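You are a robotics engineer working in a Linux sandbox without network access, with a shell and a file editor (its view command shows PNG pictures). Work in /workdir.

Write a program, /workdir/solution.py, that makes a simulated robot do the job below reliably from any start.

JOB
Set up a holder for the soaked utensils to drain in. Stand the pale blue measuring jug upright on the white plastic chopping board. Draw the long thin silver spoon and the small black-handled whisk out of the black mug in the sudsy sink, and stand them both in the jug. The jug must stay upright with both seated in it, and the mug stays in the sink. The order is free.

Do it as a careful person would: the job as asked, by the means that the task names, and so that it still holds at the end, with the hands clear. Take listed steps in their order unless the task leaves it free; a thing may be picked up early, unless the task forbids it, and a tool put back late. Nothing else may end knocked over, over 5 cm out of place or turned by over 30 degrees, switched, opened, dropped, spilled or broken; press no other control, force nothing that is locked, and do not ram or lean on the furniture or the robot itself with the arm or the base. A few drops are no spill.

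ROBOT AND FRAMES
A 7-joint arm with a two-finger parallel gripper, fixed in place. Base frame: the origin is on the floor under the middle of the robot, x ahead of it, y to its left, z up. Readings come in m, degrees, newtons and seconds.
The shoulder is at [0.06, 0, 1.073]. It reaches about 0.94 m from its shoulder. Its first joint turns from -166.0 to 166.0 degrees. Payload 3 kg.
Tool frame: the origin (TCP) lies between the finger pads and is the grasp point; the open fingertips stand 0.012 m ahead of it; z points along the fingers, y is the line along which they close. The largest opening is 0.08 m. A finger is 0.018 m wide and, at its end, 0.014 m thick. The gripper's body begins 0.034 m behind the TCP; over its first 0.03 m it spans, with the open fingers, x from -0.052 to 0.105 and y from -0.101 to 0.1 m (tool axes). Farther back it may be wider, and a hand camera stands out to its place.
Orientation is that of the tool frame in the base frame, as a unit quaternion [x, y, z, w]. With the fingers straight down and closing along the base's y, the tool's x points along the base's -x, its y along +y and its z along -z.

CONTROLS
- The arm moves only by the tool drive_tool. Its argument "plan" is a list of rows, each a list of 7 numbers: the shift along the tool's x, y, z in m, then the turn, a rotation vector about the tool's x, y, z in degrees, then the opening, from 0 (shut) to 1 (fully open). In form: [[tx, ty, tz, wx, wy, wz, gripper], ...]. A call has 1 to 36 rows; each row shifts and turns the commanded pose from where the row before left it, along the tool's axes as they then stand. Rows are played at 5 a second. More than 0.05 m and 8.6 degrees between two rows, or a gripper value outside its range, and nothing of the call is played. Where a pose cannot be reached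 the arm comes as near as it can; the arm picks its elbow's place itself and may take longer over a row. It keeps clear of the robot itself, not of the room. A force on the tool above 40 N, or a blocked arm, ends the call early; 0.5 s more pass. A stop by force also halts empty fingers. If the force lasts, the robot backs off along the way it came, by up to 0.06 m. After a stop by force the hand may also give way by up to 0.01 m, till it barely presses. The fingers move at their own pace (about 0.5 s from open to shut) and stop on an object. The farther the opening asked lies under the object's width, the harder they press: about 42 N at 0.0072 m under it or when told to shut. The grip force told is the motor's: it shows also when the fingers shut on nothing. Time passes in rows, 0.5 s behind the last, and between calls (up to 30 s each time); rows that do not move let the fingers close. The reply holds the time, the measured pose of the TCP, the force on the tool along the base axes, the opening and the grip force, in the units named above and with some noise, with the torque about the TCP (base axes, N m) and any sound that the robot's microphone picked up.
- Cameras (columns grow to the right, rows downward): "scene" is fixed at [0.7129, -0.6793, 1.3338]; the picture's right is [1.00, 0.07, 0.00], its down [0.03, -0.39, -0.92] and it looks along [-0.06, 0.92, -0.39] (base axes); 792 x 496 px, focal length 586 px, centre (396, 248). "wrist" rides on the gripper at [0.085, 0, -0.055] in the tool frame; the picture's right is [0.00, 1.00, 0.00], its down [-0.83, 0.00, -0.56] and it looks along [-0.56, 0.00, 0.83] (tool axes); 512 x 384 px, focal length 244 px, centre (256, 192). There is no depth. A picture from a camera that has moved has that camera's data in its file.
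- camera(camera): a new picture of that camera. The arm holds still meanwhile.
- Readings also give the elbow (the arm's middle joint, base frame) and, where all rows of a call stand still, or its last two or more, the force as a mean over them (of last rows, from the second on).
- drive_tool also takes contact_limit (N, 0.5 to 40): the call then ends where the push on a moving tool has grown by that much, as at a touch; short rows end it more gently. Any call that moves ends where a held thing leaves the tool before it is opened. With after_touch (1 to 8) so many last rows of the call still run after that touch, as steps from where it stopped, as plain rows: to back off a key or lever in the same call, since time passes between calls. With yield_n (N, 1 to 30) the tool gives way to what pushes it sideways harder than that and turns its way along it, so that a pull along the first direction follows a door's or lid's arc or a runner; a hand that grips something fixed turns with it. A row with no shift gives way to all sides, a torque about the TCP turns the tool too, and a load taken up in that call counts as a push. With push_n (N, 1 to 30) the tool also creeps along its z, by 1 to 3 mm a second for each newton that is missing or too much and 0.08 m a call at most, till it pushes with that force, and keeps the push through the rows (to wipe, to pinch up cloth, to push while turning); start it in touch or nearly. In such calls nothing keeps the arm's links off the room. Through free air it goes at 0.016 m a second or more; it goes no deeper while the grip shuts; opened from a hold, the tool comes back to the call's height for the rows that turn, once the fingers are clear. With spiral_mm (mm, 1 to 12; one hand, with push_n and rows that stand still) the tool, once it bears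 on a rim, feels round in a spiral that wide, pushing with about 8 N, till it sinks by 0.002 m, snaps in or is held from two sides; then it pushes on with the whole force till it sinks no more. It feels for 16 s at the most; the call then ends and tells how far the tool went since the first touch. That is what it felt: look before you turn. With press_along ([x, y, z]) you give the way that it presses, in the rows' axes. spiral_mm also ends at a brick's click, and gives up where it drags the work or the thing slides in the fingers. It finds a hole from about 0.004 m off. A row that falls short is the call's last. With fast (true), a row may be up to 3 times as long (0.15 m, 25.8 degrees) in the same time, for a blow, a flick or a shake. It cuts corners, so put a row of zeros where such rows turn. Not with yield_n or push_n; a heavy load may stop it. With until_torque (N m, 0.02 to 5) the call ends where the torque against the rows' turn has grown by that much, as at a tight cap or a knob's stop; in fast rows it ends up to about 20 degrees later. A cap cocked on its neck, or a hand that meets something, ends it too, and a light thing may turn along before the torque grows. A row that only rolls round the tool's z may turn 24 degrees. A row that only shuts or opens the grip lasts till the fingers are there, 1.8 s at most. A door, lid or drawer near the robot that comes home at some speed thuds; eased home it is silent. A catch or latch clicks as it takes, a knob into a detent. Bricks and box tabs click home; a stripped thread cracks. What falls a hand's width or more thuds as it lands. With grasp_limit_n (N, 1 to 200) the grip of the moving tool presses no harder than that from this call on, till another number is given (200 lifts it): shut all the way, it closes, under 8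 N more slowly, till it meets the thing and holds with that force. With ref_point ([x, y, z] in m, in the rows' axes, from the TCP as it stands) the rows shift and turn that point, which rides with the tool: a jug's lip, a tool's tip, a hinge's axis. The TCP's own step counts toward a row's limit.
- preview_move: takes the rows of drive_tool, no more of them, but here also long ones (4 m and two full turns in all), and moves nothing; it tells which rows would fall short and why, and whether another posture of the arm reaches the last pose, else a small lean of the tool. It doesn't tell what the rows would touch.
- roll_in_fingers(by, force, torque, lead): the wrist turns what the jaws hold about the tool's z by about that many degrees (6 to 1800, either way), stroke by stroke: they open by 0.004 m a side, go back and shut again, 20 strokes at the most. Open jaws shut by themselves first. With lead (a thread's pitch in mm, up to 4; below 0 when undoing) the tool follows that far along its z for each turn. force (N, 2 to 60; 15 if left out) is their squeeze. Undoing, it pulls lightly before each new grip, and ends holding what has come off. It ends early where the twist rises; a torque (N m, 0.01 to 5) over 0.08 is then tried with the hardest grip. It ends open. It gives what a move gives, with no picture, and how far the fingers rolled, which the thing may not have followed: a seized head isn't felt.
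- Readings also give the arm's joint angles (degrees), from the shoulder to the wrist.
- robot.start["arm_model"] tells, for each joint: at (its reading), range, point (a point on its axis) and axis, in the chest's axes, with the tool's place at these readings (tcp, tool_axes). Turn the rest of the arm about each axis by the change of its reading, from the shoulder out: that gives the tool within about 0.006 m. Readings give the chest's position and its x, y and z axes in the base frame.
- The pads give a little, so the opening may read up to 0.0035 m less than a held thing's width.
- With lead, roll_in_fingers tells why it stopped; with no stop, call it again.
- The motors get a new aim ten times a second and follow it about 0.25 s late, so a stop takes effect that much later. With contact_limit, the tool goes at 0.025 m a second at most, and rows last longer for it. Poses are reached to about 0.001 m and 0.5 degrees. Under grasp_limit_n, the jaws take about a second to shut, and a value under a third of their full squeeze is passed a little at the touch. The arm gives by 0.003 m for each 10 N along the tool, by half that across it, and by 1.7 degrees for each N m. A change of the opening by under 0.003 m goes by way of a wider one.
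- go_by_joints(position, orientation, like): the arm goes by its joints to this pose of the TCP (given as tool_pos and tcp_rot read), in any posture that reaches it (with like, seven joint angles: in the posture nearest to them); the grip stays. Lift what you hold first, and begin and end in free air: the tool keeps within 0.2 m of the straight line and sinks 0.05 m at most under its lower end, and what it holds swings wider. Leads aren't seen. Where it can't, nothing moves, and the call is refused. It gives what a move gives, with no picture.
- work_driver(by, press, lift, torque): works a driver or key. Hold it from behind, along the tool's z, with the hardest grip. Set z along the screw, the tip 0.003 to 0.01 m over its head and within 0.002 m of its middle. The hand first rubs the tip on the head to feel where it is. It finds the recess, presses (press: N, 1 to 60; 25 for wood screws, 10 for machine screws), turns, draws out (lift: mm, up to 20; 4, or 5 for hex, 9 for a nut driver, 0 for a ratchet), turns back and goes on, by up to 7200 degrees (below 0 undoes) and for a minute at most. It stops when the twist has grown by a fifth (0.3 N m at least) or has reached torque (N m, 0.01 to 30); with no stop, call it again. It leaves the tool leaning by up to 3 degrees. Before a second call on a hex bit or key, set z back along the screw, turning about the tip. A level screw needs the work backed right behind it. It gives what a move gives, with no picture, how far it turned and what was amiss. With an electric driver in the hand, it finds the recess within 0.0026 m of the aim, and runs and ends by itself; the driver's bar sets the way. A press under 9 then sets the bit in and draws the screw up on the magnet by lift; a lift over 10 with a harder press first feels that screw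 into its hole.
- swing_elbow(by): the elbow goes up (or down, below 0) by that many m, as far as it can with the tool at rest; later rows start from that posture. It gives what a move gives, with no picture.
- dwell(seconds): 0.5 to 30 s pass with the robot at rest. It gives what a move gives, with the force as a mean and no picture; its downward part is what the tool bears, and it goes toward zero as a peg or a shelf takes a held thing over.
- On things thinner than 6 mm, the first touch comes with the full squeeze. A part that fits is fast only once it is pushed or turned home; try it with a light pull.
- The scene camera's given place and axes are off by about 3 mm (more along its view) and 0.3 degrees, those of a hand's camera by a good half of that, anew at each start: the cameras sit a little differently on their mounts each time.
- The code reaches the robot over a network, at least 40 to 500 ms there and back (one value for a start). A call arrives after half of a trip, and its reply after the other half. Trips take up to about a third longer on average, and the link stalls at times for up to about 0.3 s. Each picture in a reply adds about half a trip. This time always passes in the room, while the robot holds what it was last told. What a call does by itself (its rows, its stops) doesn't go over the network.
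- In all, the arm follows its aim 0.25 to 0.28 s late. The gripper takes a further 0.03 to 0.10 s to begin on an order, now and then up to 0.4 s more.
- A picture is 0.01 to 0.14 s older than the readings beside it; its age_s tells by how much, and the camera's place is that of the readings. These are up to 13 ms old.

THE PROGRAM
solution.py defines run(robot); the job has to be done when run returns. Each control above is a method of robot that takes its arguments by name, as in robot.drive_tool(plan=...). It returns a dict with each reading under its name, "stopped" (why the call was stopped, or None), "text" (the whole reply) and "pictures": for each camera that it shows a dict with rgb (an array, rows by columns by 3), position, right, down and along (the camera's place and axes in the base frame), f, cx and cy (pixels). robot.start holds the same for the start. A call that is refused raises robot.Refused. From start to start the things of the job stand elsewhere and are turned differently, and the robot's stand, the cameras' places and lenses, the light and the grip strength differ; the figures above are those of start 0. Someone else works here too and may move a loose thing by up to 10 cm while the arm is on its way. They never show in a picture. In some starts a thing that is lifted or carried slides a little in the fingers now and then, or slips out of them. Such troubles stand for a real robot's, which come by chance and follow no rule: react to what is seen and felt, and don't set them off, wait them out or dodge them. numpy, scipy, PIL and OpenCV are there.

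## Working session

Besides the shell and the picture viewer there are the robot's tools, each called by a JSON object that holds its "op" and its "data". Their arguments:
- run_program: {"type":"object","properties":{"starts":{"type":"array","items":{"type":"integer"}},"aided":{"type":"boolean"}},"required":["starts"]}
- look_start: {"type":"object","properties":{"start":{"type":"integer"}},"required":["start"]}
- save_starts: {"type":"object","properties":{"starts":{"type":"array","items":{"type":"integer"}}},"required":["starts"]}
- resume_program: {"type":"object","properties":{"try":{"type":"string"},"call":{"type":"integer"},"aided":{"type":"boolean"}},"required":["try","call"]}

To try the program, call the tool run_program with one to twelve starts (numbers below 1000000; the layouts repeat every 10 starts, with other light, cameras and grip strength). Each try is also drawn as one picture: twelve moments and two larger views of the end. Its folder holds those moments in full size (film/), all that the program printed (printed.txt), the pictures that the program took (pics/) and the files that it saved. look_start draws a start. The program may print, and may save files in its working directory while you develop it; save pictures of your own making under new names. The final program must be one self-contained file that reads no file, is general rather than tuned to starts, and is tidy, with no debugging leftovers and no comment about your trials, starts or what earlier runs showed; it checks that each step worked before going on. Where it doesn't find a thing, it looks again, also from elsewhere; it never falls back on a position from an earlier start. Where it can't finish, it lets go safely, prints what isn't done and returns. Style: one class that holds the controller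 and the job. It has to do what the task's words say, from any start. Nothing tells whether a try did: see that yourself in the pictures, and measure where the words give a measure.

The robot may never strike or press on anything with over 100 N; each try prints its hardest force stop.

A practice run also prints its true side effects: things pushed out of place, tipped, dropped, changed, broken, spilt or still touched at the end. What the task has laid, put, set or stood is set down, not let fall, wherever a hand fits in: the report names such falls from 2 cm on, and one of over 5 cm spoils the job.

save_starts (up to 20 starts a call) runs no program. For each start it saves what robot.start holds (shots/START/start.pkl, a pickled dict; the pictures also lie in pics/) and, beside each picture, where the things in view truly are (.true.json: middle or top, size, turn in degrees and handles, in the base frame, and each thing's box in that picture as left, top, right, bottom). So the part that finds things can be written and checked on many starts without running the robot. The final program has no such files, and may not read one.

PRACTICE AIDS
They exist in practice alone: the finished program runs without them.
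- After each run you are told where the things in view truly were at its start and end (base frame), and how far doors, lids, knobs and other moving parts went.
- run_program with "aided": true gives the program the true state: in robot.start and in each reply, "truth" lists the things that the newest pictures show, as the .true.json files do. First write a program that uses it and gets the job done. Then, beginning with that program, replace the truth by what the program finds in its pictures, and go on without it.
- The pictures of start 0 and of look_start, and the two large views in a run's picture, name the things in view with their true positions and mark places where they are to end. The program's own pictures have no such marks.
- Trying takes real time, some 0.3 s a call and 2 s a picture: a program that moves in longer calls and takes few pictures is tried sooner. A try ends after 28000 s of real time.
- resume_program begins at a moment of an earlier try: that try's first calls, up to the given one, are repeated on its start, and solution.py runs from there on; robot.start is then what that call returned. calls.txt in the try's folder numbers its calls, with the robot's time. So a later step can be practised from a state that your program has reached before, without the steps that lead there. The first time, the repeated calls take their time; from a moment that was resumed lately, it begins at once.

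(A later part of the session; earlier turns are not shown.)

```bash
cd /workdir/dev && sed -n 400,760p main.py
```

```text
        best, score = max(fits, key=lambda fit: fit[1])
        return self.fit_tip(views, name, *lines(best[None]), score)

    def fit_tip(self, views, name, feet, axes, score):
        """The utensil on this one line, slid along it toward where its handle is seen to end."""
        length, axis = UTENSILS[name]["length"], axes[0]
        ends = np.arange(length - 0.03, length + 0.02, 0.001)
        fit, free = self.rod_evidence(views, name, feet, axes, ends)
        profile = fit[:, 0].sum(0) / np.maximum(free[:, 0].sum(0), 1.0)
        end = ends[np.argmax(np.cumsum(profile - 0.5 * profile[:15].mean()))]
        tip = feet[0] + axis * 0.5 * (end + length)
        return {"foot": tip - axis * length, "axis": axis, "tip": tip, "score": score}

    def find_fallen(self, view, before, name, middle):
        """Where a handle with a head at one end lies newly on the counter round `middle`: its foot and axis."""
        shape, pitch, fits = UTENSILS[name], 0.006, []
        offsets, spots = np.arange(-0.38, 0.38, 0.002), np.arange(0.0, 0.76, pitch)
        to_middle = shape["length"] - shape["handle"] / 2
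        for axis in level(np.arange(0, 180, 2.0)):
            feet = middle + UP * 0.008 + np.outer(offsets, np.cross(UP, axis)) - axis * 0.38
            points = feet[:, None] + axis * spots[:, None]
            (new, old), free = self.rod_evidence([view, before], name, feet, np.tile(axis, (len(feet), 1)), spots)
            gain = np.maximum(new - cv2.dilate(old, np.ones((5, 1), np.uint8)), 0) * free[1]
            handle = cv2.blur(gain, (round(shape["handle"] / pitch), 1), borderType=cv2.BORDER_CONSTANT)
            change = np.abs(read(view, "light", points)[0] - read(before, "light", points)[0]) * free.min(0)
            head = cv2.blur(np.tanh(change / 0.3), (6, 9))
            for sense in (1, -1):
                scores = handle * (0.5 + np.roll(head, sense * round((to_middle - 0.025) / pitch), 1))
                best = np.unravel_index(np.argmax(scores), scores.shape)
                fits.append({"foot": points[best] - sense * axis * to_middle, "axis": sense * axis, "score": scores[best]})
        return max(fits, key=lambda fit: fit["score"])

    def find_lying(self, views, name, rough):
        """The utensil that lies about there, fitted sideways and in height."""
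        length, side = UTENSILS[name]["length"], np.cross(UP, rough["axis"])
        spots = np.linspace(0.122, length - 0.012, 24)

        def lines(rows):
            low, high = (rough["foot"] + rough["axis"] * s + side * rows[:, k:k + 1] + UP * rows[:, k + 1:k + 2]
                         for k, s in ((0, 0.11), (2, length)))
            return low - unit(high - low) * 0.11, unit(high - low)

        def flat_score(rows, slack=0.0):
            return self.rod_score(views, name, *lines(rows), spots, slack) - 60.0 * (rows[:, 1] - rows[:, 3]) ** 2

        sideways, upward = np.arange(-0.012, 0.0121, 0.003), np.arange(-0.006, 0.05, 0.008)
        rows = np.stack(np.meshgrid(sideways, upward, sideways, upward), -1).reshape(-1, 4)
        best, score = climb(flat_score, rows[np.argmax(flat_score(rows, 0.001))], [0.002] * 4, 2)
        fit = self.fit_tip(views, name, *lines(best[None]), score)
        return self.fit_tip(views, name, fit["foot"][None], fit["axis"][None], score)

    def measure_held(self, view, backgrounds):
        """The angle between the fingers and the held utensil, from what is new in the scene camera's picture."""
        (pos, axes), angle = self.pose, self.held["angle"]
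        if abs(unit(pos - view["position"]) @ axes[:, 1]) < 0.55:
            return angle
        change = np.array(view["colours"]) - np.array([background["colours"] for background in backgrounds])
        change = np.linalg.norm(change - np.median(change, (2, 3), keepdims=True), axis=1).min(0)
        angles = angle + np.arange(-24.0, 24.1, 0.5)
        rods = np.outer(np.sin(np.radians(angles)), axes[:, 0]) + np.outer(np.cos(np.radians(angles)), axes[:, 2])
        uv, _ = project(view, pos + rods[:, None] * np.linspace(0.025, self.held["reach"] - 0.03, 60)[:, None])
        run = uv[:, -1] - uv[:, 0]
        normal = unit(np.stack([run[:, 1], -run[:, 0]], 1))[:, None, None]
        lines = uv[:, None] + normal * np.arange(-9.0, 9.1, 0.5)[:, None, None]
        ridge = sample(change, lines) - np.maximum(sample(change, lines + 8 * normal), sample(change, lines - 8 * normal))
        scores = np.tanh(np.maximum(ridge, 0) / 0.3).mean(2).max(1)
        near_best = angles[scores > scores.max() - 0.08]
        if scores.max() > 0.5 and np.ptp(near_best) < 14 and np.linalg.norm(run, axis=1).min() > 45:
            return float(near_best.mean())
        return angle

    # ------------------------------------------------------------------ reach and clearance

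    @staticmethod
    def wrist_distance(pos, axes):
        """How far from the shoulder the wrist has to be for this pose of the tool."""
        to_shoulder = SHOULDER - pos + HAND_LENGTH * axes[:, 2]
        along = to_shoulder @ axes[:, 2]
        return float(np.hypot(along, np.linalg.norm(to_shoulder - along * axes[:, 2]) - WRIST_OFFSET))

    def in_reach(self, positions, axes):
        return all(WRIST_NEAR <= self.wrist_distance(p, axes) <= WRIST_FAR for p in positions)

    @staticmethod
    def bearing(point):
        return heading_of(point - SHOULDER)

    @staticmethod
    def clearance(obstacles, positions, axes, opening, fingers=True):
        """The least distance between obstacle points and the hand, a set of boxes, at these positions."""
        w = opening / 2
        boxes = np.array([
            ((-0.021, 0.0, -0.050), (0.021, 0.101, -0.034)), ((-0.034, 0.0, -0.110), (0.034, 0.104, -0.050)),
            ((0.030, 0.0, -0.090), (0.112, 0.018, -0.040)), ((-0.054, 0.0, -0.085), (-0.030, 0.047, -0.040)),
            ((-0.055, 0.0, -0.260), (0.055, 0.060, -0.110)),
            ((-0.009, w, -0.012), (0.009, w + 0.014, 0.012)), ((-0.011, w + 0.006, -0.034), (0.011, w + 0.027, -0.016)),
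        ])[:None if fingers else -2]
        local = ((obstacles[None] - np.array(positions)[:, None]) @ axes).reshape(-1, 1, 3)
        local[..., 1] = np.abs(local[..., 1])
        beyond = np.maximum(boxes[:, 0] - local, local - boxes[:, 1])
        return float((np.linalg.norm(np.maximum(beyond, 0), axis=2) + np.minimum(beyond.max(2), 0)).min())

    @staticmethod
    def rod_points(utensil):
        return np.linspace(utensil["foot"], utensil["tip"], 36)

    def jug_points(self, jug):
        handle = jug["base"] + level(jug["handle"]) * JUG_HANDLE[:, :1] + UP * JUG_HANDLE[:, 1:]
        spout = jug["base"] + level(jug["handle"]) * JUG_SPOUT[:, :1] + UP * JUG_SPOUT[:, 1:]
        return np.vstack([self.jug_body(jug["base"])[48:], handle + UP * 0.005, spout])

    # ------------------------------------------------------------------ moving

    @property
    def pose(self):
        return np.array(self.state["tool_pos"]), Rotation.from_quat(self.state["tcp_rot"]).as_matrix()

    def follow(self, poses, **options):
        """Drive through these poses; returns why the arm stopped early, or None."""
        pos, axes = self.pose
        rows = []
        for next_pos, next_axes in poses:
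            spin = Rotation.from_matrix(axes.T @ next_axes).as_rotvec(degrees=True)
            rows.append([float(x) for x in (*(axes.T @ (next_pos - pos)), *spin, self.opening / FULL_OPENING)])
            pos, axes = next_pos, next_axes
        for first in range(0, len(rows), 36):
            self.state = self.robot.drive_tool(plan=rows[first:first + 36], **options)
            self.check_grip()
            if self.state["stopped"]:
                return self.state["stopped"]
        return None

    def path(self, waypoints, step):
        """Short steps from the present pose through the waypoints, bent round the robot's column."""
        poses, (pos, axes) = [], self.pose
        for goal, goal_axes in waypoints:
            a, b = self.bearing(pos), self.bearing(goal)
            near, far = turn(UP, -a) @ (pos - SHOULDER), turn(UP, -b) @ (goal - SHOULDER)
            spin = Rotation.from_matrix((turn(UP, -a) @ axes).T @ turn(UP, -b) @ goal_axes).as_rotvec()
            distance = np.hypot(np.linalg.norm(far - near), np.radians(b - a) * max(near[0], far[0]))
            count = int(np.ceil(max(distance / step, (np.degrees(np.linalg.norm(spin)) + abs(b - a)) / 7.5, 1)))
            for t in np.linspace(0, 1, count + 1)[1:]:
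                swing = turn(UP, a + t * (b - a))
                poses.append((SHOULDER + swing @ (near + t * (far - near)),
                              swing @ turn(UP, -a) @ axes @ Rotation.from_rotvec(t * spin).as_matrix()))
            pos, axes = goal, goal_axes
        return poses

    def move(self, *waypoints, step=0.04):
        """Move through free air."""
        stopped = self.follow(self.path(waypoints, step))
        if stopped:
            raise Setback(f"the arm was stopped ({stopped})")
        if np.linalg.norm(self.pose[0] - waypoints[-1][0]) > 0.03:
            raise Setback("the arm did not get there")

    def settle(self, pos, axes):
        """Take out what is left of the last move's error."""
        for _ in range(2):
            if np.linalg.norm(self.pose[0] - pos) > 0.0015:
                self.move((pos, axes), step=0.01)
        if np.linalg.norm(self.pose[0] - pos) > 0.008:
            raise Setback("the hand did not get to its place")

    def feel(self, pos, axes, limit, step):
        """Move slowly to a pose; returns whether something was touched on the way."""
        return self.follow(self.path([(pos, axes)], step), contact_limit=limit) is not None

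    def within_reach(self, pos, axes):
        """This position, drawn in toward the robot as far as the arm's length asks."""
        for _ in range(80):
            if self.wrist_distance(pos, axes) <= WRIST_FAR:
                break
            pos = pos - level(self.bearing(pos)) * 0.005
        return pos

    def travel(self, pos, axes, height=TRANSIT_Z):
        """Go up, across above everything, and down to a pose, with the elbow high."""
        start, start_axes = self.pose
        waypoints = []
        if np.linalg.norm((pos - start)[:2]) > 0.25:
            if start[2] < height - 0.01:
                waypoints.append((self.within_reach(np.r_[start[:2], height], start_axes), start_axes))
            if pos[2] < height - 0.01:
                waypoints.append((self.within_reach(np.r_[pos[:2], height], axes), axes))
        self.move(*waypoints, (pos, axes))
        if abs(self.state["joint angles"][2]) > 25:
            self.state = self.robot.swing_elbow(by=0.3)

    def glide(self, pos, axes):
        """Move along a straight line, starting and ending gently."""
        start, start_axes = self.pose
        spin = Rotation.from_matrix(start_axes.T @ axes).as_rotvec()
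        count = int(np.ceil(1.5 * max(np.linalg.norm(pos - start) / 0.025, np.degrees(np.linalg.norm(spin)) / 7.5, 1)))
        t = np.linspace(0, 1, count + 1)[1:]
        stopped = self.follow([(start + s * (pos - start), start_axes @ Rotation.from_rotvec(s * spin).as_matrix())
                               for s in t * t * (3 - 2 * t)])
        if stopped:
            raise Setback(f"the arm was stopped ({stopped})")

    def look_from(self, target, heading, back, height, lean):
        """A picture from a camera place `back` before the target along `heading` and `height` above it."""
        axes = hand_axes(heading, lean)
        pos = target - level(heading) * back + UP * height - axes @ CAMERA_IN_TOOL
        pos[2] = max(pos[2], CARRY_Z) if self.held else pos[2]
        self.travel(self.within_reach(pos, axes), axes)
        return self.look()

    # ------------------------------------------------------------------ holding

    def set_fingers(self, opening, force=FIRM_GRIP):
        self.opening = opening
        self.state = self.robot.drive_tool(plan=[[0.0] * 6 + [opening / FULL_OPENING]], grasp_limit_n=force)

    def grip(self, name, opening):
        """Shut the fingers; returns whether they hold this thing, else opens them again."""
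        self.set_fingers(0.0)
        narrowest, widest = HELD_WIDTHS[name]
        if narrowest < self.state["opening"] < widest:
            self.held = {"name": name}
        else:
            self.set_fingers(opening)
        return self.held is not None

    def check_grip(self):
        if self.held and self.state["opening"] < HELD_WIDTHS[self.held["name"]][0]:
            name, self.held = self.held["name"], None
            raise Setback(f"the {name} has slipped out of the fingers")

    def release(self, opening, away):
        """Open the fingers and take them off what they held."""
        self.held = None
        self.set_fingers(opening)
        pos, axes = self.pose
        self.move((pos + away, axes), step=0.015)

    def rise(self):
        """Go straight up, out of everything's way."""
        pos, axes = self.pose
        if pos[2] < TRANSIT_Z - 0.02:
            self.follow(self.path([(self.within_reach(np.r_[pos[:2], TRANSIT_Z], axes), axes)], 0.04))
        self.opening = self.opening if self.held else FULL_OPENING

    def hop(self, heading, out, up, lean=0.0, elbow_up=True):
        """Go by the joints to a pose `out` from the shoulder and `up` above it; returns whether a way was found."""
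        posture = {"like": [heading, -15, 0, 90, 0, 105, 0]} if elbow_up else {}
        try:
            self.state = self.robot.go_by_joints(
                position=(SHOULDER + level(heading) * out + UP * up).tolist(),
                orientation=Rotation.from_matrix(hand_axes(heading, lean)).as_quat().tolist(), **posture)
        except self.robot.Refused:
            return False
        self.check_grip()
        return True

    def straighten(self):
        """Go to a high pose with the elbow up; an arm that is behind the pole on its stand goes over its shoulder."""
        heading = float(np.clip(self.bearing(self.pose[0]), -50, 70))
        for _ in range(8):
            if self.hop(heading, 0.42, 0.29):
                return
            if self.bearing(self.pose[0]) > 90 and not self.held:
                self.hop(160.0, 0.42, 0.29, elbow_up=False)
                self.hop(heading, 0.07, 0.63, lean=55.0)

    def recover(self):
        """Get out from among the things after a setback."""
        if self.held and self.held["name"] == "jug":
            self.set_jug_down()
        self.rise()
        self.straighten()

    # ------------------------------------------------------------------ looking round

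    def survey(self):
        """Find whichever of the jug, the board and the mug is not known, from high over the counter."""
        places = grid(SHOULDER * (1, 1, 0), 1.0, 0.012)
        distance = np.linalg.norm(places[:, :2] - SHOULDER[:2], axis=1)
        places = places[(distance > 0.22) & (distance < 1.0) & (places[:, 0] > -0.35)]
        for headings, back in (((-35, 20, 75), 0.66), ((95, 50, 0, -60), 0.56)):
            views = [self.look_from(np.r_[SHOULDER[:2], COUNTER_Z] + level(h), h, back, 0.52, -8) for h in headings]
            self.jug = self.jug or if_sure(self.find_jug(views, places + UP * (COUNTER_Z + BOARD_Z) / 2), 0.3)
            if self.jug:
                views = [self.hide(view, self.jug_body(self.jug["base"], 0.005)) for view in views]
            self.board = self.board or if_sure(self.find_board(views, places + UP * BOARD_Z), 0.65)
            self.mug = self.mug or if_sure(self.find_mug(views, places + UP * MUG_RIM_Z), 0.27)
            if self.jug and self.board and self.mug:
                return
        raise Setback("the jug, the board or the mug is not to be seen")

    def on_board(self, base, margin):
        offset = turn(UP, -self.board["heading"]) @ (base - self.board["top"])
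        return abs(offset[0]) < BOARD_LENGTH / 2 - margin and abs(offset[1]) < BOARD_WIDTH / 2 - margin

    def jug_placed(self):
        return bool(self.jug and self.board and self.on_board(self.jug["base"], JUG_FOOT_R + 0.008))

    def look_at_board(self):
        top = self.board["top"]
        view = self.look_from(top, self.bearing(top), 0.09, 0.42, -10)
        view = self.hide(view, self.jug_body(self.jug["base"], 0.005))
        self.board = if_sure(self.find_board([view], grid(top, 0.15, 0.012)), 0.6)
        if not self.board:
            raise Setback("the board is not where it was")

    def look_at_jug(self, sides):
        """Fit the jug to close pictures from these sides; returns the views."""
        for _ in range(3):
            base = self.jug["base"]
            views = [self.look_from(base, self.bearing(base) + side, 0.19, 0.36, 14) for side in sides]
            height = BOARD_Z if self.on_board(base, 0.0) else COUNTER_Z
            jug = self.find_jug(views, grid(np.r_[base[:2], height], 0.15, 0.012))
            last = if_sure(self.find_jug(views[-1:], grid(jug["base"], 0.15, 0.012)), 0.2) or jug
            if last["score"] < 0.2:
                break
            moved = np.linalg.norm(last["base"] - jug["base"]) > 0.008 or np.linalg.norm(jug["base"] - base) > 0.05
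            self.jug = last if moved else jug
            if not moved:
                return views
        self.jug = None
        raise Setback("the jug is not standing where it was")

    def check_jug(self, view, tolerance):
        """Stop if this view shows the jug away from its place, unless closer looks have twice found it still there."""
        base = self.jug["base"]
        jug = self.find_jug([view], grid(base, 0.12, 0.012))
        moved = np.linalg.norm(jug["base"] - base) > (tolerance if jug["score"] > 0.25 else tolerance + 0.012)
        if moved and sum(np.linalg.norm(base - spot) < 0.006 for spot in self.doubted) < 2:
            self.doubted.append(base)
            raise Setback("the jug seems to have been moved")

    def look_at_mug(self, sides):
        """Fit the mug to close pictures from above and from these sides; returns the views."""
        for _ in range(3):
            rim = self.mug["rim"]
            heading = self.bearing(rim)
            views = [self.look_from(rim, heading, 0.2, 0.33, 8)]
            mug = self.find_mug(views, grid(rim, 0.14, 0.01))
            rim = np.r_[mug["rim"][:2], rim[2]]
            if mug["score"] < 0.4:
                break
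            views += [self.look_from(rim, heading + side, 0.15, 0.205, 28) for side in sides]
            self.mug = self.find_mug(views, grid(rim, 0.03, 0.01))
            if self.mug["score"] > 0.5:
                return views
        self.mug = None
        raise Setback("the mug is not where it was")

    def look_over_counter(self, middle):
        return self.look_from(middle, self.bearing(middle), 0.10, 0.50, -12)

    def mug_as_vessel(self):
        return {"rim": self.mug["rim"], "radius": MUG_RIM_R - 0.002, "floor": MUG_RIM_R - 0.009,
                "depth": MUG_DEPTH, "sure": SURE_IN_MUG}

    def jug_as_vessel(self):
        return {"rim": self.jug["base"] + UP * JUG_HEIGHT, "radius": JUG_RIM_R - 0.002, "floor": JUG_FOOT_R - 0.006,
                "depth": JUG_HEIGHT - JUG_FLOOR, "sure": SURE_IN_JUG}

    def standing_in(self, views, vessel, names):
        """Those of these utensils that are seen to stand in the vessel."""
```

```bash
cd /workdir/dev && sed -n 760,1100p main.py; cat trace.py
```

```text
        """Those of these utensils that are seen to stand in the vessel."""
        found = {}
        for name in (name for name in UTENSILS if name in names):
            utensil = self.find_standing(views, name, vessel)
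            if utensil["score"] > vessel["sure"][name]:
                found[name] = utensil
                views = [self.hide(view, self.rod_points(utensil)[10:], 0.019) for view in views]
        return found

    def inspect(self):
        """See where the board and the jug are, and which of the utensils taken so far stand in the jug."""
        self.in_jug = {}
        self.look_at_board()
        expected = self.drawn - ({self.held["name"]} if self.held else set())
        for sides in ((32, 0, -32), (-70, -45), (45, 70)):
            views = self.look_at_jug(sides)
            self.in_jug = {**self.standing_in(views, self.jug_as_vessel(), expected), **self.in_jug}
            if expected <= set(self.in_jug):
                return

    # ------------------------------------------------------------------ the jug

    def plan_jug_grasp(self):
        """A pinch on the rim, away from handle and spout, with the hand as upright as reach allows."""
        base, obstacles, options = self.jug["base"], self.jug_points(self.jug), []
        taper = np.degrees(np.arctan((JUG_RIM_R - JUG_FOOT_R) / JUG_HEIGHT))
        for swing in range(-60, 61, 10):
            heading = self.bearing(base) + swing
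            for side in (90, -90):
                from_handle = abs(wrap(heading + side - self.jug["handle"]))
                if not 40 <= from_handle <= 130:
                    continue
                wall = turn(level(heading + side + 90), taper) @ UP
                pos = base + level(heading + side) * (JUG_RIM_R - 0.001) + UP * JUG_HEIGHT - wall * 0.016
                for lean in range(0, 56, 5):
                    axes = hand_axes(heading, lean, wall)
                    if self.in_reach([pos, pos + UP * 0.06], axes):
                        room = self.clearance(obstacles, [pos], axes, 0.04, fingers=False)
                        for utensil in self.in_jug.values():
                            way = [pos + UP * z for z in (0.0, 0.03, 0.06, 0.09)]
                            room = min(room, self.clearance(self.rod_points(utensil), way, axes, 0.04) - 0.008)
                        cost = lean + 0.15 * abs(swing) + 0.1 * abs(from_handle - 80) + 3000 * max(0.012 - room, 0)
                        options.append((cost, pos, axes))
                        break
        if not options:
            raise Setback("the jug is out of reach")
        return min(options, key=lambda option: option[0])[1:]

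    def move_jug(self):
        """Pinch the jug's rim, carry it low over the counter and stand it on the middle of the board."""
        base = self.jug["base"]
        pos, axes = self.plan_jug_grasp()
        self.opening = 0.04
        self.travel(pos + UP * 0.07, axes)
        for height in (0.07, 0.04):
            self.settle(pos + UP * height, axes)
            self.check_jug(self.look(), 0.009)
        if self.feel(pos, axes, 4.0, 0.005):
            raise Setback("the fingers met something at the jug's rim")
        if not self.grip("jug", 0.04):
            raise Setback("the fingers missed the jug's rim")
        pos, axes = self.pose
        self.move((pos + UP * (BOARD_Z + JUG_LIFT - base[2]), axes), step=0.01)
        goal, spin = self.board["top"], self.bearing(self.board["top"]) - self.bearing(base)
        down, down_axes = goal + turn(UP, spin) @ (pos - base), turn(UP, spin) @ axes
        self.glide(down + UP * JUG_LIFT, down_axes)
        self.jug = dict(self.jug, base=goal, handle=self.jug["handle"] + spin)
        self.set_jug_down()

    def set_jug_down(self):
        pos, axes = self.pose
        self.feel(np.r_[pos[:2], COUNTER_Z + JUG_HEIGHT - 0.025], axes, 3.0, 0.002)
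        self.release(0.03, UP * 0.05)

    # ------------------------------------------------------------------ the utensils

    def plan_draw(self, name, utensil, others):
        """A grasp square to the handle that keeps the hand off the other utensil and what is round the mug."""
        shape, rim = UTENSILS[name], self.mug["rim"]
        ground = np.r_[rim[:2], COUNTER_Z + 0.008]
        around = np.vstack([ground + level(np.arange(0, 360, 6.0)) * r for r in np.arange(MUG_FREE_R, 0.23, 0.016)])
        obstacles = np.vstack([around, rim + level(np.arange(0, 360, 15.0)) * MUG_RIM_R])
        pos = utensil["tip"] - utensil["axis"] * shape["hold"]
        options = []
        for swing in range(-75, 76, 5):
            for lean in range(30, 81, 5):
                axes = hand_axes(self.bearing(pos) + swing, lean, utensil["axis"])
                back = -axes[:, 2]
                way = [pos + back * 0.05 + UP * 0.04, pos + back * 0.05, pos + back * 0.025, pos, pos + UP * 0.04]
                if not self.in_reach([pos, pos + UP * 0.12], axes):
                    continue
                room = min(self.clearance(obstacles, [pos], axes, shape["open"]), 0.02)
                for other in others:
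                    room = min(room, self.clearance(self.rod_points(other), way, axes, shape["open"]) - 0.009)
                spare = min(WRIST_FAR - self.wrist_distance(pos, axes), 0.02)
                options.append((room + 0.15 * spare - 5e-5 * lean - 2e-5 * abs(swing), pos, axes, lean))
        if not options:
            raise Setback(f"the {name} is out of reach")
        return max(options, key=lambda option: option[0])[1:]

    def draw(self, name, utensil, others):
        """Draw a utensil out of the mug."""
        shape = UTENSILS[name]
        pos, axes, lean = self.plan_draw(name, utensil, others)
        ready = pos - axes[:, 2] * 0.05
        self.opening = shape["open"]
        self.move((np.r_[ready[:2], max(ready[2], 1.06)], axes), (ready, axes), step=0.025)
        self.settle(ready, axes)
        touched = self.feel(pos, axes, 3.5, 0.005)
        if touched or not self.grip(name, shape["open"]):
            self.move((ready, axes), step=0.015)
            raise Setback(f"the fingers did not get round the {name}")
        self.drawn.add(name)
        self.held.update(angle=float(lean), reach=shape["length"] - shape["hold"], source=self.pose)
        if self.feel(pos + UP * 0.115, axes, 8.0, 0.005):
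            self.put_back()
            raise Setback(f"the {name} caught on something")
        self.move((self.within_reach(pos + UP * 0.21, axes), axes), step=0.025)

    def search_counter(self, name):
        """The utensil, if it has fallen and lies between the mug and the jug."""
        middle, before = self.before[name]
        view = self.look_over_counter(middle)
        for other in self.in_jug.values():
            view = self.hide(view, self.rod_points(other), 0.03)
        rough = if_sure(self.find_fallen(view, before, name, middle), 0.3)
        if not rough:
            return None
        spot = rough["foot"] + rough["axis"] * 0.7 * UTENSILS[name]["length"]
        views = [self.look_from(spot + np.cross(UP, rough["axis"]) * side, self.bearing(spot), 0.08, 0.33, -8)
                 for side in (0.09, 0.0, -0.09)]
        utensil = if_sure(self.find_lying(views, name, rough), SURE_ON_COUNTER)
        return utensil if utensil and utensil["tip"][2] > COUNTER_Z - 0.02 else None

    def plan_pick(self, name, utensil):
        """A grasp from above on a lying utensil, as near its tip as the arm reaches, away from spots that failed."""
        obstacles = np.vstack([self.jug_points(self.jug), *(self.rod_points(other) for other in self.in_jug.values())])
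        options = []
        for reach in np.arange(0.06, UTENSILS[name]["length"] - 0.027, 0.005):
            pos = utensil["foot"] + utensil["axis"] * reach
            pos[2] = max(pos[2] + 0.002, COUNTER_Z + 0.011)
            way = [pos + UP * z for z in (0.0, 0.05, 0.1)]
            for heading in heading_of(utensil["axis"]) + np.array([0.0, 180.0]):
                swing = abs(wrap(heading - self.bearing(pos)))
                for lean in (0, 6, 12):
                    axes = hand_axes(heading, lean)
                    if swing < 100 and self.in_reach(way, axes) and self.clearance(obstacles, way, axes, 0.03) > 0.008:
                        merit = sum(min(np.linalg.norm(pos - spot), 0.03) for spot in self.failed_picks)
                        merit += 0.035 * (reach >= SHORTEST_REACH) + 0.1 * reach - 3e-4 * lean - 1e-5 * swing
                        options.append((merit, pos, axes, reach))
        if not options:
            raise Setback(f"the {name} lies where the hand cannot get at it")
        return max(options, key=lambda option: option[0])[1:]

    def pick_up(self, name, utensil):
        """Take up a lying utensil; one that cannot be held near its tip is first laid nearer the robot."""
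        pos, axes, reach = self.plan_pick(name, utensil)
        self.opening = 2 * UTENSILS[name]["radius"] + 0.016
        self.travel(pos + UP * 0.1, axes)
        self.settle(pos + UP * 0.1, axes)
        if self.feel(pos, axes, 3.0, 0.004):
            self.move((self.pose[0] + UP * 0.0005, axes))
        if self.pose[0][2] > pos[2] + 0.014 or not self.grip(name, self.opening):
            self.failed_picks.append(pos)
            raise Setback(f"the fingers did not get round the {name}")
        self.held.update(angle=32.0 if axes[:, 0] @ utensil["axis"] < 0 else 18.0, reach=reach, source=self.pose)
        if reach >= SHORTEST_REACH:
            return self.swing_upright()
        nearer = np.r_[pos[:2], COUNTER_Z + 0.011] - level(self.bearing(pos)) * (SHORTEST_REACH + 0.04 - reach)
        self.move((pos + UP * 0.04, axes), (np.r_[nearer[:2], pos[2] + 0.04], axes), step=0.01)
        self.feel(nearer, axes, 2.0, 0.002)
        self.release(2 * UTENSILS[name]["radius"] + 0.016, UP * 0.05)
        raise Setback(f"the {name} has been laid nearer")

    def swing_upright(self):
        """Raise the lightly held handle till the utensil hangs from it, then hold it firmly."""
        self.set_fingers(0.0, LIGHT_GRIP)
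        pos, axes = self.pose
        top = self.within_reach(pos + UP * (self.held["reach"] + 0.07), axes)
        self.move((top, axes), (top, hand_axes(heading_of(-axes[:, 0]), 35)), step=0.012)
        self.set_fingers(0.0)
        self.check_grip()

    def fetch(self, name):
        """Take a utensil from the mug, or from the counter if it has fallen there."""
        self.tries[name] += 1
        if name in self.drawn:
            lying = self.search_counter(name)
            if lying:
                return self.pick_up(name, lying)
        else:
            middle = np.r_[(self.mug["rim"] + self.jug["base"])[:2] / 2, COUNTER_Z]
            self.before[name] = (middle, self.look_over_counter(middle))
        for sides in ((42, 0, -42), (-22, 22)):
            standing = self.standing_in(self.look_at_mug(sides), self.mug_as_vessel(), set(UTENSILS) - set(self.in_jug))
            if name in standing:
                return self.draw(name, standing.pop(name), list(standing.values()))
        self.tries[name] += 2
        raise Setback(f"the {name} is not to be seen")

    def put_back(self):
        """Lower the held utensil to where it was taken from, and let go."""
        (pos, axes), name = self.held["source"], self.held["name"]
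        if np.linalg.norm((self.pose[0] - pos)[:2]) > 0.02:
            self.travel(self.within_reach(pos + UP * 0.21, axes), axes)
            self.move((pos + UP * 0.13, axes), step=0.02)
        self.feel(pos, axes, 3.5, 0.005)
        self.release(UTENSILS[name]["open"], -axes[:, 2] * 0.05)

    def plan_seat(self, blocked):
        """Where to stand the held utensil in the jug: leaning on the rim, clear of the other and of blocked spots."""
        shape, vessel = UTENSILS[self.held["name"]], self.jug_as_vessel()
        rim, jug_points = vessel["rim"], self.jug_points(self.jug)
        others = [self.rod_points(other) for other in self.in_jug.values()]
        options = []
        for way in range(-120, 121, 15):
            heading = self.bearing(rim) + way
            for ahead, side in ((0.012, 0.0), (0.024, 0.0), (0.0, 0.0), (0.006, 0.02), (0.006, -0.02), (-0.018, 0.0)):
                foot = rim - UP * vessel["depth"] + level(heading) * ahead + level(heading + 90) * side
                rest = np.sqrt((vessel["radius"] - shape["radius"] - 0.009) ** 2 - side ** 2)
                axis = unit(rim + level(heading) * rest + level(heading + 90) * side - foot)
                pos = foot + axis * self.held["reach"]
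                swept = np.vstack([np.linspace(foot, pos, 20) + UP * z for z in np.arange(0, 0.2, 0.015)])
                merit = -0.25 * np.hypot(ahead - 0.008, side) - (0.0 if others else 2e-4 * abs(way - 60))
                merit += sum(min(np.linalg.norm(foot - spot), 0.03) for spot in blocked)
                for other in others:
                    merit += min(np.linalg.norm(swept[:, None] - other, axis=2).min(), 0.034)
                    merit += 0.05 * min(np.linalg.norm(pos - other[-1]), 0.11)
                for swing in range(-30, 76, 15):
                    axes = hand_axes(self.bearing(rim) + swing, self.held["angle"], axis)
                    if not self.in_reach([pos, pos + UP * 0.18], axes):
                        continue
                    room = self.clearance(jug_points, [pos], axes, shape["open"])
                    for other in others:
                        room = min(room, self.clearance(other, [pos], axes, shape["open"]) - 0.009)
                    ease = min(self.wrist_distance(pos, axes), WRIST_EASY)
                    options.append((merit + 2 * min(room, 0.018) + 0.15 * ease - 4e-5 * abs(swing), pos, axes, foot))
        if not options:
            raise Setback("the jug is out of reach")
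        return max(options, key=lambda option: option[0])[1:]

    def carry(self, pos, axes):
        """Take the held utensil high over this place at the jug, its foot passing above whatever stands there."""
        start, base = self.pose[0], self.jug["base"]
        tops = [base[2] + JUG_HEIGHT + 0.04] + [other["tip"][2] + 0.02 for other in self.in_jug.values()]
        over = np.r_[pos[:2], max(tops) + self.held["reach"]]
        if np.linalg.norm((start - base)[:2]) > 0.3:
            first = (over + np.r_[unit((start - over)[:2]) * 0.16, 0.0], axes)
        else:
            first = (np.r_[start[:2], over[2]], self.pose[1])
        self.move(first, (over, axes), step=0.03)

    def show_held(self, pos, axes, backgrounds):
        """Hold the utensil over the jug with the hand side-on to the scene camera, and see how both stand."""
        above = pos + UP * (JUG_HEIGHT + 0.04)
        sight = unit(above - backgrounds[0]["position"])
        turned = [hand_axes(self.bearing(pos) + swing, self.held["angle"]) for swing in range(75, -31, -15)]
        options = [axes] + [option for option in turned if self.in_reach([above], option)]
        self.carry(pos, max(options, key=lambda option: min(abs(sight @ option[:, 1]), 0.85)))
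        view = self.look("scene")
        self.check_jug(view, 0.027)
        self.held["angle"] = self.measure_held(view, backgrounds)

    def seat(self):
        """Lower the held utensil into the jug till its foot stands on the floor, and let go."""
        name, blocked = self.held["name"], []
        backgrounds = [self.make_view(self.robot.start["pictures"]["scene"]), self.look("scene")]
        for _ in range(5):
            self.show_held(*self.plan_seat(blocked)[:2], backgrounds)
            pos, axes, foot = self.plan_seat(blocked)
            above = pos + UP * (JUG_HEIGHT + 0.04)
            self.carry(pos, axes)
            self.settle(above, axes)
            if self.feel(pos + UP * 0.03, axes, 2.5, 0.005):
                blocked.append(foot)
                self.move((above, axes), step=0.02)
                continue
            self.feel(pos - UP * 0.03, axes, 2.5, 0.002)
            self.release(UTENSILS[name]["open"], unit(unit(pos - foot) - axes[:, 2]) * 0.06)
            return
        raise Setback(f"the {name} does not go into the jug")

    # ------------------------------------------------------------------ the job

    def undone(self):
        """What is left to do, by the last look."""
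        left = [] if self.jug_placed() else ["the jug is not standing on the board"]
        return left + [f"the {name} is not standing in the jug" for name in UTENSILS if name not in self.in_jug]

    def advance(self):
        """Look at how things stand and take the next step; returns whether there was one to take."""
        if not (self.jug and self.board and self.mug):
            self.survey()
        self.inspect()
        wanted = [name for name in UTENSILS if name not in self.in_jug and self.tries[name] < TRIES]
        if self.held:
            self.seat()
        elif not self.jug_placed():
            self.move_jug()
        elif wanted:
            self.fetch(min(wanted, key=lambda name: self.tries[name] // 3))
            self.seat()
        else:
            return False
        return True

    def let_go(self):
        """Put down whatever is still held, and take the hand clear."""
        for _ in range(3):
            try:
                if self.held and self.held["name"] == "jug":
                    self.set_jug_down()
                elif self.held:
                    self.put_back()
                self.rise()
                return
            except (Setback, self.robot.Refused) as trouble:
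                print(f"Letting go was held up, as {trouble}.")

    def run(self):
        prepare = self.straighten
        for _ in range(ROUNDS):
            try:
                prepare()
                if not self.advance():
                    break
                prepare = self.rise
            except (Setback, self.robot.Refused) as trouble:
                print(f"Looking again, as {trouble}.")
                prepare = self.recover
        self.let_go()
        left = self.undone()
        print(f"Not done: {'; '.join(left)}." if left else "Done: the jug stands on the board with the whisk and the spoon in it.")


def run(robot):
    DrainHolderJob(robot).run()


# ---- development tracing
import functools as _ft, time as _tm
def _fmt(x):
    if isinstance(x, dict):
        if 'light' in x: return 'view'
        return '{' + ' '.join(f'{k}={_fmt(v)}' for k, v in x.items()) + '}'
    if isinstance(x, np.ndarray):
        if x.shape == (3, 3): return 'z' + str(np.round(x[:, 2], 2).tolist()) + 'y' + str(np.round(x[:, 1], 2).tolist())
        return str(np.round(x, 4).tolist()) if x.size < 8 else f'arr{x.shape}'
    if isinstance(x, (list, tuple)): return '(' + ' '.join(_fmt(v) for v in x[:9]) + ')'
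    if isinstance(x, (float, np.floating)): return f'{x:.4g}'
    return str(x)
def _log(*a):
    with open('log.txt', 'a') as f: print(*a, file=f)
def _wrap(name):
    f = getattr(DrainHolderJob, name)
    if isinstance(vars(DrainHolderJob)[name], staticmethod): f = (lambda h: lambda self, *a, **k: h(*a, **k))(f)
    @_ft.wraps(f)
    def g(self, *a, **k):
        t = _tm.process_time()
        try: r = f(self, *a, **k)
        except Exception as e:
            _log(' ', name, 'RAISED', repr(e)); raise
        _log(' ', name, *[x for x in a if isinstance(x, str)], '->', _fmt(r), f'[{_tm.process_time()-t:.1f}s]')
        return r
    setattr(DrainHolderJob, name, g)
for _n in list(vars(DrainHolderJob)):
    if _n.startswith(('find_', 'plan_', 'measure_')) or _n in ('check_jug', 'hop', 'grip', 'draw', 'pick_up', 'seat', 'move_jug', 'inspect', 'advance'): _wrap(_n)
class _Spy:
    def __init__(s, r): s.r = r; s.start = r.start; s.Refused = r.Refused; s.n = 0
    def __getattr__(s, n):
        def f(**k):
            s.n += 1
            r = getattr(s.r, n)(**k)
            if n == 'camera': _log(s.n, 'camera', k['camera'])
            elif 'tool_pos' in r:
                _log(s.n, n, len(k.get('plan', [])), {a: b for a, b in k.items() if a in ('contact_limit', 'grasp_limit_n')} or '', 't', r['time_s'], r['tool_pos'], 'F', r['ft_force'], 'T', r['wrist_torque'], 'o', r['opening'], r['finger_force'], 'q', [round(x) for x in r['joint angles']], r['stopped'] or '', [l for l in r['text'].split('\n') if 'sound' in l or 'heard' in l or 'short' in l] or '')
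            else: _log(s.n, n, r['text'])
            return r
        return f
def run(robot):
    DrainHolderJob(_Spy(robot)).run()
```

{"op": "run_program", "data": {"starts": [100,101,102,103,104,105,106,107,108,109,111,118]}}

```text
start 100: the program ran to its end; ended at 246 s after 128 calls; force stops 0; side effects: none; picture: runs/034_start100/film.png
truly, at the start (base frame, m): measuring jug middle [0.519, 0.529, 0.972], turned 37.0 degrees; plastic board middle [0.5, 0.235, 0.905], turned 103.0 degrees; long spoon middle [0.907, -0.096, 0.87], turned -158.0 degrees; small whisk middle [0.863, -0.128, 0.845], turned 84.0 degrees
truly, at the end (base frame, m): measuring jug middle [0.52, 0.236, 0.983], turned 9.0 degrees; plastic board middle [0.5, 0.235, 0.905], turned 103.0 degrees; long spoon middle [0.511, 0.184, 1.04], turned 71.0 degrees; small whisk middle [0.512, 0.271, 1.016], turned -91.0 degrees
truly, parts that move: hot tap turns from 0 (shut) to 80 (open) degrees: 0 at the start, 0 to 0 on the way, 0 at the end; tap spout turns from -50 (shut) to 50 (open) degrees: 50 at the start, 50 to 50 on the way, 50 at the end; cold tap turns from 0 (shut) to 80 (open) degrees: 0 at the start, 0 to 0 on the way, 0 at the end
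Looking again, as the jug seems to have been moved.
Done: the jug stands on the board with the whisk and the spoon in it.

start 101: the program ran to its end; ended at 217 s after 106 calls; force stops 0; side effects: none; picture: runs/034_start101/film.png
truly, at the start (base frame, m): measuring jug middle [0.411, 0.747, 0.972], turned 121.0 degrees; plastic board middle [0.416, 0.314, 0.905], turned 88.0 degrees; long spoon middle [0.857, -0.096, 0.87], turned -158.0 degrees; small whisk middle [0.813, -0.129, 0.845], turned 84.0 degrees; scouring pad middle [0.695, 0.255, 0.905]; sponge middle [0.68, 0.135, 0.916]; side plate middle [0.705, 0.435, 0.91], turned -90.0 degrees
truly, at the end (base frame, m): measuring jug middle [0.412, 0.325, 0.983], turned 96.0 degrees; plastic board middle [0.416, 0.314, 0.905], turned 88.0 degrees; long spoon middle [0.421, 0.253, 1.039], turned 74.0 degrees; small whisk middle [0.409, 0.345, 1.014], turned -81.0 degrees
truly, parts that move: top kitchen drawer slides from 0 (shut) to 475 (open) mm: 0 at the start, 0 to 0 on the way, 0 at the end; hot tap turns from 0 (shut) to 80 (open) degrees: 0 at the start, 0 to 0 on the way, 0 at the end; tap spout turns from -50 (shut) to 50 (open) degrees: 50 at the start, 50 to 50 on the way, 50 at the end; cold tap turns from 0 (shut) to 80 (open) degrees: 0 at the start, 0 to 0 on the way, 0 at the end; spray bottle trigger turns from 0 (shut) to 20 (open) degrees: -0 at the start, -0 to -0 on the way, -0 at the end
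Done: the jug stands on the board with the whisk and the spoon in it.

start 102: the program ran to its end; ended at 197 s after 109 calls; force stops 0; side effects: none; picture: runs/034_start102/film.png
truly, at the start (base frame, m): measuring jug middle [0.495, 0.605, 0.972], turned -21.0 degrees; plastic board middle [0.499, 0.216, 0.905], turned 180.0 degrees; long spoon middle [0.907, -0.096, 0.87], turned -158.0 degrees; small whisk middle [0.863, -0.128, 0.845], turned 84.0 degrees; sponge middle [0.73, 0.135, 0.916]
truly, at the end (base frame, m): measuring jug middle [0.503, 0.204, 0.983], turned -55.0 degrees; plastic board middle [0.499, 0.216, 0.905], turned 180.0 degrees; long spoon middle [0.509, 0.168, 1.039], turned 88.0 degrees; small whisk middle [0.5, 0.254, 1.016], turned -90.0 degrees
truly, parts that move: top kitchen drawer slides from 0 (shut) to 475 (open) mm: 0 at the start, 0 to 0 on the way, 0 at the end; second kitchen drawer slides from 0 (shut) to 475 (open) mm: 0 at the start, 0 to 0 on the way, 0 at the end; hot tap turns from 0 (shut) to 80 (open) degrees: 0 at the start, 0 to 0 on the way, 0 at the end; tap spout turns from -50 (shut) to 50 (open) degrees: 50 at the start, 50 to 50 on the way, 50 at the end; cold tap turns from 0 (shut) to 80 (open) degrees: 0 at the start, 0 to 0 on the way, 0 at the end; spray bottle trigger turns from 0 (shut) to 20 (open) degrees: -0 at the start, -0 to -0 on the way, -0 at the end
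Done: the jug stands on the board with the whisk and the spoon in it.

start 103: the program ran to its end; ended at 202 s after 110 calls; force stops 0; side effects: none; picture: runs/034_start103/film.png
truly, at the start (base frame, m): measuring jug middle [0.392, 0.8, 0.972], turned 142.0 degrees; plastic board middle [0.43, 0.44, 0.905], turned -90.0 degrees; long spoon middle [0.807, 0.154, 0.87], turned -158.0 degrees; small whisk middle [0.763, 0.121, 0.845], turned 84.0 degrees
truly, at the end (base frame, m): measuring jug middle [0.419, 0.451, 0.983], turned 125.0 degrees; plastic board middle [0.43, 0.44, 0.905], turned -90.0 degrees; long spoon middle [0.462, 0.389, 1.039], turned 96.0 degrees; small whisk middle [0.417, 0.475, 1.015], turned -71.0 degrees; sponge middle [0.63, 0.385, 0.916]
truly, parts that move: top kitchen drawer slides from 0 (shut) to 475 (open) mm: 0 at the start, 0 to 0 on the way, 0 at the end; hot tap turns from 0 (shut) to 80 (open) degrees: 0 at the start, 0 to 0 on the way, 0 at the end; tap spout turns from -50 (shut) to 50 (open) degrees: 50 at the start, 50 to 50 on the way, 50 at the end; cold tap turns from 0 (shut) to 80 (open) degrees: 0 at the start, 0 to 0 on the way, 0 at the end; spray bottle trigger turns from 0 (shut) to 20 (open) degrees: -0 at the start, -0 to -0 on the way, -0 at the end
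Done: the jug stands on the board with the whisk and the spoon in it.

start 104: the program ran to its end; ended at 178 s after 111 calls; force stops 0; side effects: none; picture: runs/034_start104/film.png
truly, at the start (base frame, m): measuring jug middle [0.341, 0.752, 0.972], turned -2.0 degrees; plastic board middle [0.343, 0.552, 0.905], turned -177.0 degrees; long spoon middle [0.757, 0.204, 0.87], turned -158.0 degrees; small whisk middle [0.713, 0.171, 0.845], turned 84.0 degrees
truly, at the end (base frame, m): measuring jug middle [0.356, 0.548, 0.983], turned -11.0 degrees; plastic board middle [0.343, 0.552, 0.905], turned -177.0 degrees; long spoon middle [0.731, 0.243, 0.856], turned -132.0 degrees; small whisk middle [0.321, 0.581, 1.015], turned -56.0 degrees; sponge middle [0.58, 0.435, 0.916]; scouring pad middle [0.595, 0.555, 0.905]
truly, parts that move: top kitchen drawer slides from 0 (shut) to 475 (open) mm: 0 at the start, 0 to 0 on the way, 0 at the end; second kitchen drawer slides from 0 (shut) to 475 (open) mm: 0 at the start, 0 to 0 on the way, 0 at the end; hot tap turns from 0 (shut) to 80 (open) degrees: 0 at the start, 0 to 0 on the way, 0 at the end; tap spout turns from -50 (shut) to 50 (open) degrees: 50 at the start, 50 to 50 on the way, 50 at the end; cold tap turns from 0 (shut) to 80 (open) degrees: 0 at the start, 0 to 0 on the way, 0 at the end; spray bottle trigger turns from 0 (shut) to 20 (open) degrees: -0 at the start, -0 to -0 on the way, -0 at the end
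Looking again, as the spoon has slipped out of the fingers.
Done: the jug stands on the board with the whisk and the spoon in it.

start 105: the program ran to its end; ended at 198 s after 115 calls; force stops 0; side effects: none; picture: runs/034_start105/film.png
truly, at the start (base frame, m): measuring jug middle [0.497, 0.507, 0.972], turned 94.0 degrees; plastic board middle [0.532, 0.231, 0.905], turned -97.0 degrees; long spoon middle [0.907, -0.096, 0.87], turned -158.0 degrees; jug top [0.498, 0.492, 0.904], turned 94.0 degrees; small whisk middle [0.863, -0.128, 0.845], turned 84.0 degrees
truly, at the end (base frame, m): measuring jug middle [0.536, 0.246, 0.983], turned 74.0 degrees; plastic board middle [0.532, 0.231, 0.905], turned -97.0 degrees; long spoon middle [0.576, 0.206, 1.041], turned 143.0 degrees; jug top [0.532, 0.232, 0.915], turned 74.0 degrees; small whisk middle [0.536, 0.272, 1.017], turned -95.0 degrees; sponge middle [0.73, 0.135, 0.916]
truly, parts that move: top kitchen drawer slides from 0 (shut) to 475 (open) mm: 0 at the start, 0 to 0 on the way, 0 at the end; hot tap turns from 0 (shut) to 80 (open) degrees: 0 at the start, 0 to 0 on the way, 0 at the end; tap spout turns from -50 (shut) to 50 (open) degrees: 50 at the start, 50 to 50 on the way, 50 at the end; cold tap turns from 0 (shut) to 80 (open) degrees: 0 at the start, 0 to 0 on the way, 0 at the end
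Done: the jug stands on the board with the whisk and the spoon in it.

start 106: the program ran to its end; ended at 217 s after 125 calls; force stops 0; side effects: none; picture: runs/034_start106/film.png
truly, at the start (base frame, m): measuring jug middle [0.408, 0.574, 0.972], turned -94.0 degrees; plastic board middle [0.435, 0.178, 0.905], turned 93.0 degrees; long spoon middle [0.857, -0.146, 0.87], turned -158.0 degrees; jug top [0.409, 0.589, 0.904], turned -94.0 degrees; small whisk middle [0.813, -0.179, 0.845], turned 84.0 degrees; sponge middle [0.68, 0.085, 0.916]; scouring pad middle [0.695, 0.205, 0.905]
truly, at the end (base frame, m): measuring jug middle [0.428, 0.164, 0.983], turned -123.0 degrees; plastic board middle [0.435, 0.178, 0.905], turned 93.0 degrees; long spoon middle [0.471, 0.142, 1.041], turned 122.0 degrees; jug top [0.436, 0.177, 0.915], turned -123.0 degrees; small whisk middle [0.445, 0.218, 1.016], turned -103.0 degrees
truly, parts that move: top kitchen drawer slides from 0 (shut) to 475 (open) mm: 0 at the start, 0 to 0 on the way, 0 at the end; hot tap turns from 0 (shut) to 80 (open) degrees: 0 at the start, 0 to 0 on the way, 0 at the end; tap spout turns from -50 (shut) to 50 (open) degrees: 50 at the start, 50 to 50 on the way, 50 at the end; cold tap turns from 0 (shut) to 80 (open) degrees: 0 at the start, 0 to 0 on the way, 0 at the end
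Looking again, as the jug seems to have been moved.
Done: the jug stands on the board with the whisk and the spoon in it.

start 107: the program ran to its end; ended at 213 s after 122 calls; force stops 0; side effects: none; picture: runs/034_start107/film.png
truly, at the start (base frame, m): measuring jug middle [0.782, 0.035, 0.972], turned 154.0 degrees; plastic board middle [0.476, -0.199, 0.905], turned -124.0 degrees; long spoon middle [0.538, -0.745, 0.87], turned 157.0 degrees; small whisk middle [0.484, -0.736, 0.845], turned 39.0 degrees; sponge middle [0.576, -0.456, 0.916]; scouring pad middle [0.672, -0.382, 0.905]
truly, at the end (base frame, m): measuring jug middle [0.466, -0.183, 0.983], turned 123.0 degrees; plastic board middle [0.476, -0.199, 0.905], turned -124.0 degrees; long spoon middle [0.481, -0.245, 1.04], turned 90.0 degrees; small whisk middle [0.461, -0.198, 1.003], turned -5.0 degrees
truly, parts that move: tap spout turns from -50 (shut) to 50 (open) degrees: 50 at the start, 50 to 50 on the way, 50 at the end; hot tap turns from 0 (shut) to 80 (open) degrees: 0 at the start, 0 to 0 on the way, 0 at the end; cold tap turns from 0 (shut) to 80 (open) degrees: 0 at the start, 0 to 0 on the way, 0 at the end
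Done: the jug stands on the board with the whisk and the spoon in it.

start 108: the program ran to its end; ended at 225 s after 109 calls; force stops 0; side effects: none; picture: runs/034_start108/film.png
truly, at the start (base frame, m): measuring jug middle [0.816, 0.079, 0.972], turned 61.0 degrees; plastic board middle [0.581, -0.146, 0.905], turned 38.0 degrees; long spoon middle [0.609, -0.674, 0.87], turned 157.0 degrees; jug top [0.809, 0.067, 0.904], turned 61.0 degrees; small whisk middle [0.555, -0.666, 0.845], turned 39.0 degrees; sponge middle [0.647, -0.385, 0.916]
truly, at the end (base frame, m): measuring jug middle [0.596, -0.136, 0.983], turned 44.0 degrees; plastic board middle [0.581, -0.146, 0.905], turned 38.0 degrees; long spoon middle [0.561, -0.18, 1.018], turned 24.0 degrees; jug top [0.586, -0.146, 0.915], turned 44.0 degrees; small whisk middle [0.616, -0.118, 1.017], turned -119.0 degrees
truly, parts that move: hot tap turns from 0 (shut) to 80 (open) degrees: 0 at the start, 0 to 0 on the way, 0 at the end; tap spout turns from -50 (shut) to 50 (open) degrees: 50 at the start, 50 to 50 on the way, 50 at the end; cold tap turns from 0 (shut) to 80 (open) degrees: 0 at the start, 0 to 0 on the way, 0 at the end
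Done: the jug stands on the board with the whisk and the spoon in it.

start 109: the program ran to its end; ended at 210 s after 118 calls; force stops 0; side effects: none; picture: runs/034_start109/film.png
truly, at the start (base frame, m): measuring jug middle [-0.002, 0.745, 0.972], turned 141.0 degrees; plastic board middle [0.174, 0.492, 0.905], turned -50.0 degrees; long spoon middle [0.674, 0.538, 0.87], turned -113.0 degrees; small whisk middle [0.666, 0.484, 0.845], turned 129.0 degrees; sponge middle [0.385, 0.576, 0.916]
truly, at the end (base frame, m): measuring jug middle [0.164, 0.506, 0.983], turned 124.0 degrees; plastic board middle [0.174, 0.492, 0.905], turned -50.0 degrees; long spoon middle [0.224, 0.5, 1.041], turned 176.0 degrees; small whisk middle [0.144, 0.519, 1.015], turned -44.0 degrees
truly, parts that move: top kitchen drawer slides from 0 (shut) to 475 (open) mm: 0 at the start, 0 to 0 on the way, 0 at the end; second kitchen drawer slides from 0 (shut) to 475 (open) mm: 0 at the start, 0 to 0 on the way, 0 at the end; hot tap turns from 0 (shut) to 80 (open) degrees: 0 at the start, 0 to 0 on the way, 0 at the end; tap spout turns from -50 (shut) to 50 (open) degrees: 50 at the start, 50 to 50 on the way, 50 at the end; cold tap turns from 0 (shut) to 80 (open) degrees: 0 at the start, 0 to 0 on the way, 0 at the end; spray bottle trigger turns from 0 (shut) to 20 (open) degrees: -0 at the start, -0 to -0 on the way, -0 at the end
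Done: the jug stands on the board with the whisk and the spoon in it.

start 111: the program ran to its end; ended at 203 s after 115 calls; force stops 0; side effects: none; picture: runs/034_start111/film.png
truly, at the start (base frame, m): measuring jug middle [0.41, 0.748, 0.972], turned 121.0 degrees; plastic board middle [0.416, 0.314, 0.905], turned 88.0 degrees; long spoon middle [0.857, -0.096, 0.87], turned -158.0 degrees; small whisk middle [0.813, -0.128, 0.845], turned 84.0 degrees; sponge middle [0.68, 0.135, 0.916]
truly, at the end (base frame, m): measuring jug middle [0.413, 0.33, 0.983], turned 100.0 degrees; plastic board middle [0.416, 0.314, 0.905], turned 88.0 degrees; long spoon middle [0.461, 0.294, 1.038], turned 140.0 degrees; small whisk middle [0.41, 0.357, 1.017], turned -78.0 degrees
truly, parts that move: top kitchen drawer slides from 0 (shut) to 475 (open) mm: 0 at the start, 0 to 0 on the way, 0 at the end; hot tap turns from 0 (shut) to 80 (open) degrees: 0 at the start, 0 to 0 on the way, 0 at the end; tap spout turns from -50 (shut) to 50 (open) degrees: 50 at the start, 50 to 50 on the way, 50 at the end; cold tap turns from 0 (shut) to 80 (open) degrees: 0 at the start, 0 to 0 on the way, 0 at the end; spray bottle trigger turns from 0 (shut) to 20 (open) degrees: -0 at the start, -0 to -0 on the way, -0 at the end
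Done: the jug stands on the board with the whisk and the spoon in it.

start 118: the program ran to its end; ended at 188 s after 108 calls; force stops 0; side effects: none; picture: runs/034_start118/film.png
truly, at the start (base frame, m): measuring jug middle [0.816, 0.079, 0.972], turned 61.0 degrees; plastic board middle [0.581, -0.146, 0.905], turned 38.0 degrees; long spoon middle [0.609, -0.674, 0.87], turned 157.0 degrees; small whisk middle [0.555, -0.666, 0.845], turned 39.0 degrees
truly, at the end (base frame, m): measuring jug middle [0.595, -0.138, 0.983], turned 50.0 degrees; plastic board middle [0.581, -0.146, 0.905], turned 38.0 degrees; long spoon middle [0.555, -0.195, 1.031], turned 36.0 degrees; small whisk middle [0.622, -0.127, 1.017], turned -134.0 degrees
truly, parts that move: top kitchen drawer slides from 0 (shut) to 475 (open) mm: 0 at the start, 0 to 0 on the way, 0 at the end; hot tap turns from 0 (shut) to 80 (open) degrees: 0 at the start, 0 to 0 on the way, 0 at the end; tap spout turns from -50 (shut) to 50 (open) degrees: 50 at the start, 50 to 50 on the way, 50 at the end; cold tap turns from 0 (shut) to 80 (open) degrees: 0 at the start, 0 to 0 on the way, 0 at the end; spray bottle trigger turns from 0 (shut) to 20 (open) degrees: -0 at the start, -0 to -0 on the way, -0 at the end
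Done: the jug stands on the board with the whisk and the spoon in it.
```

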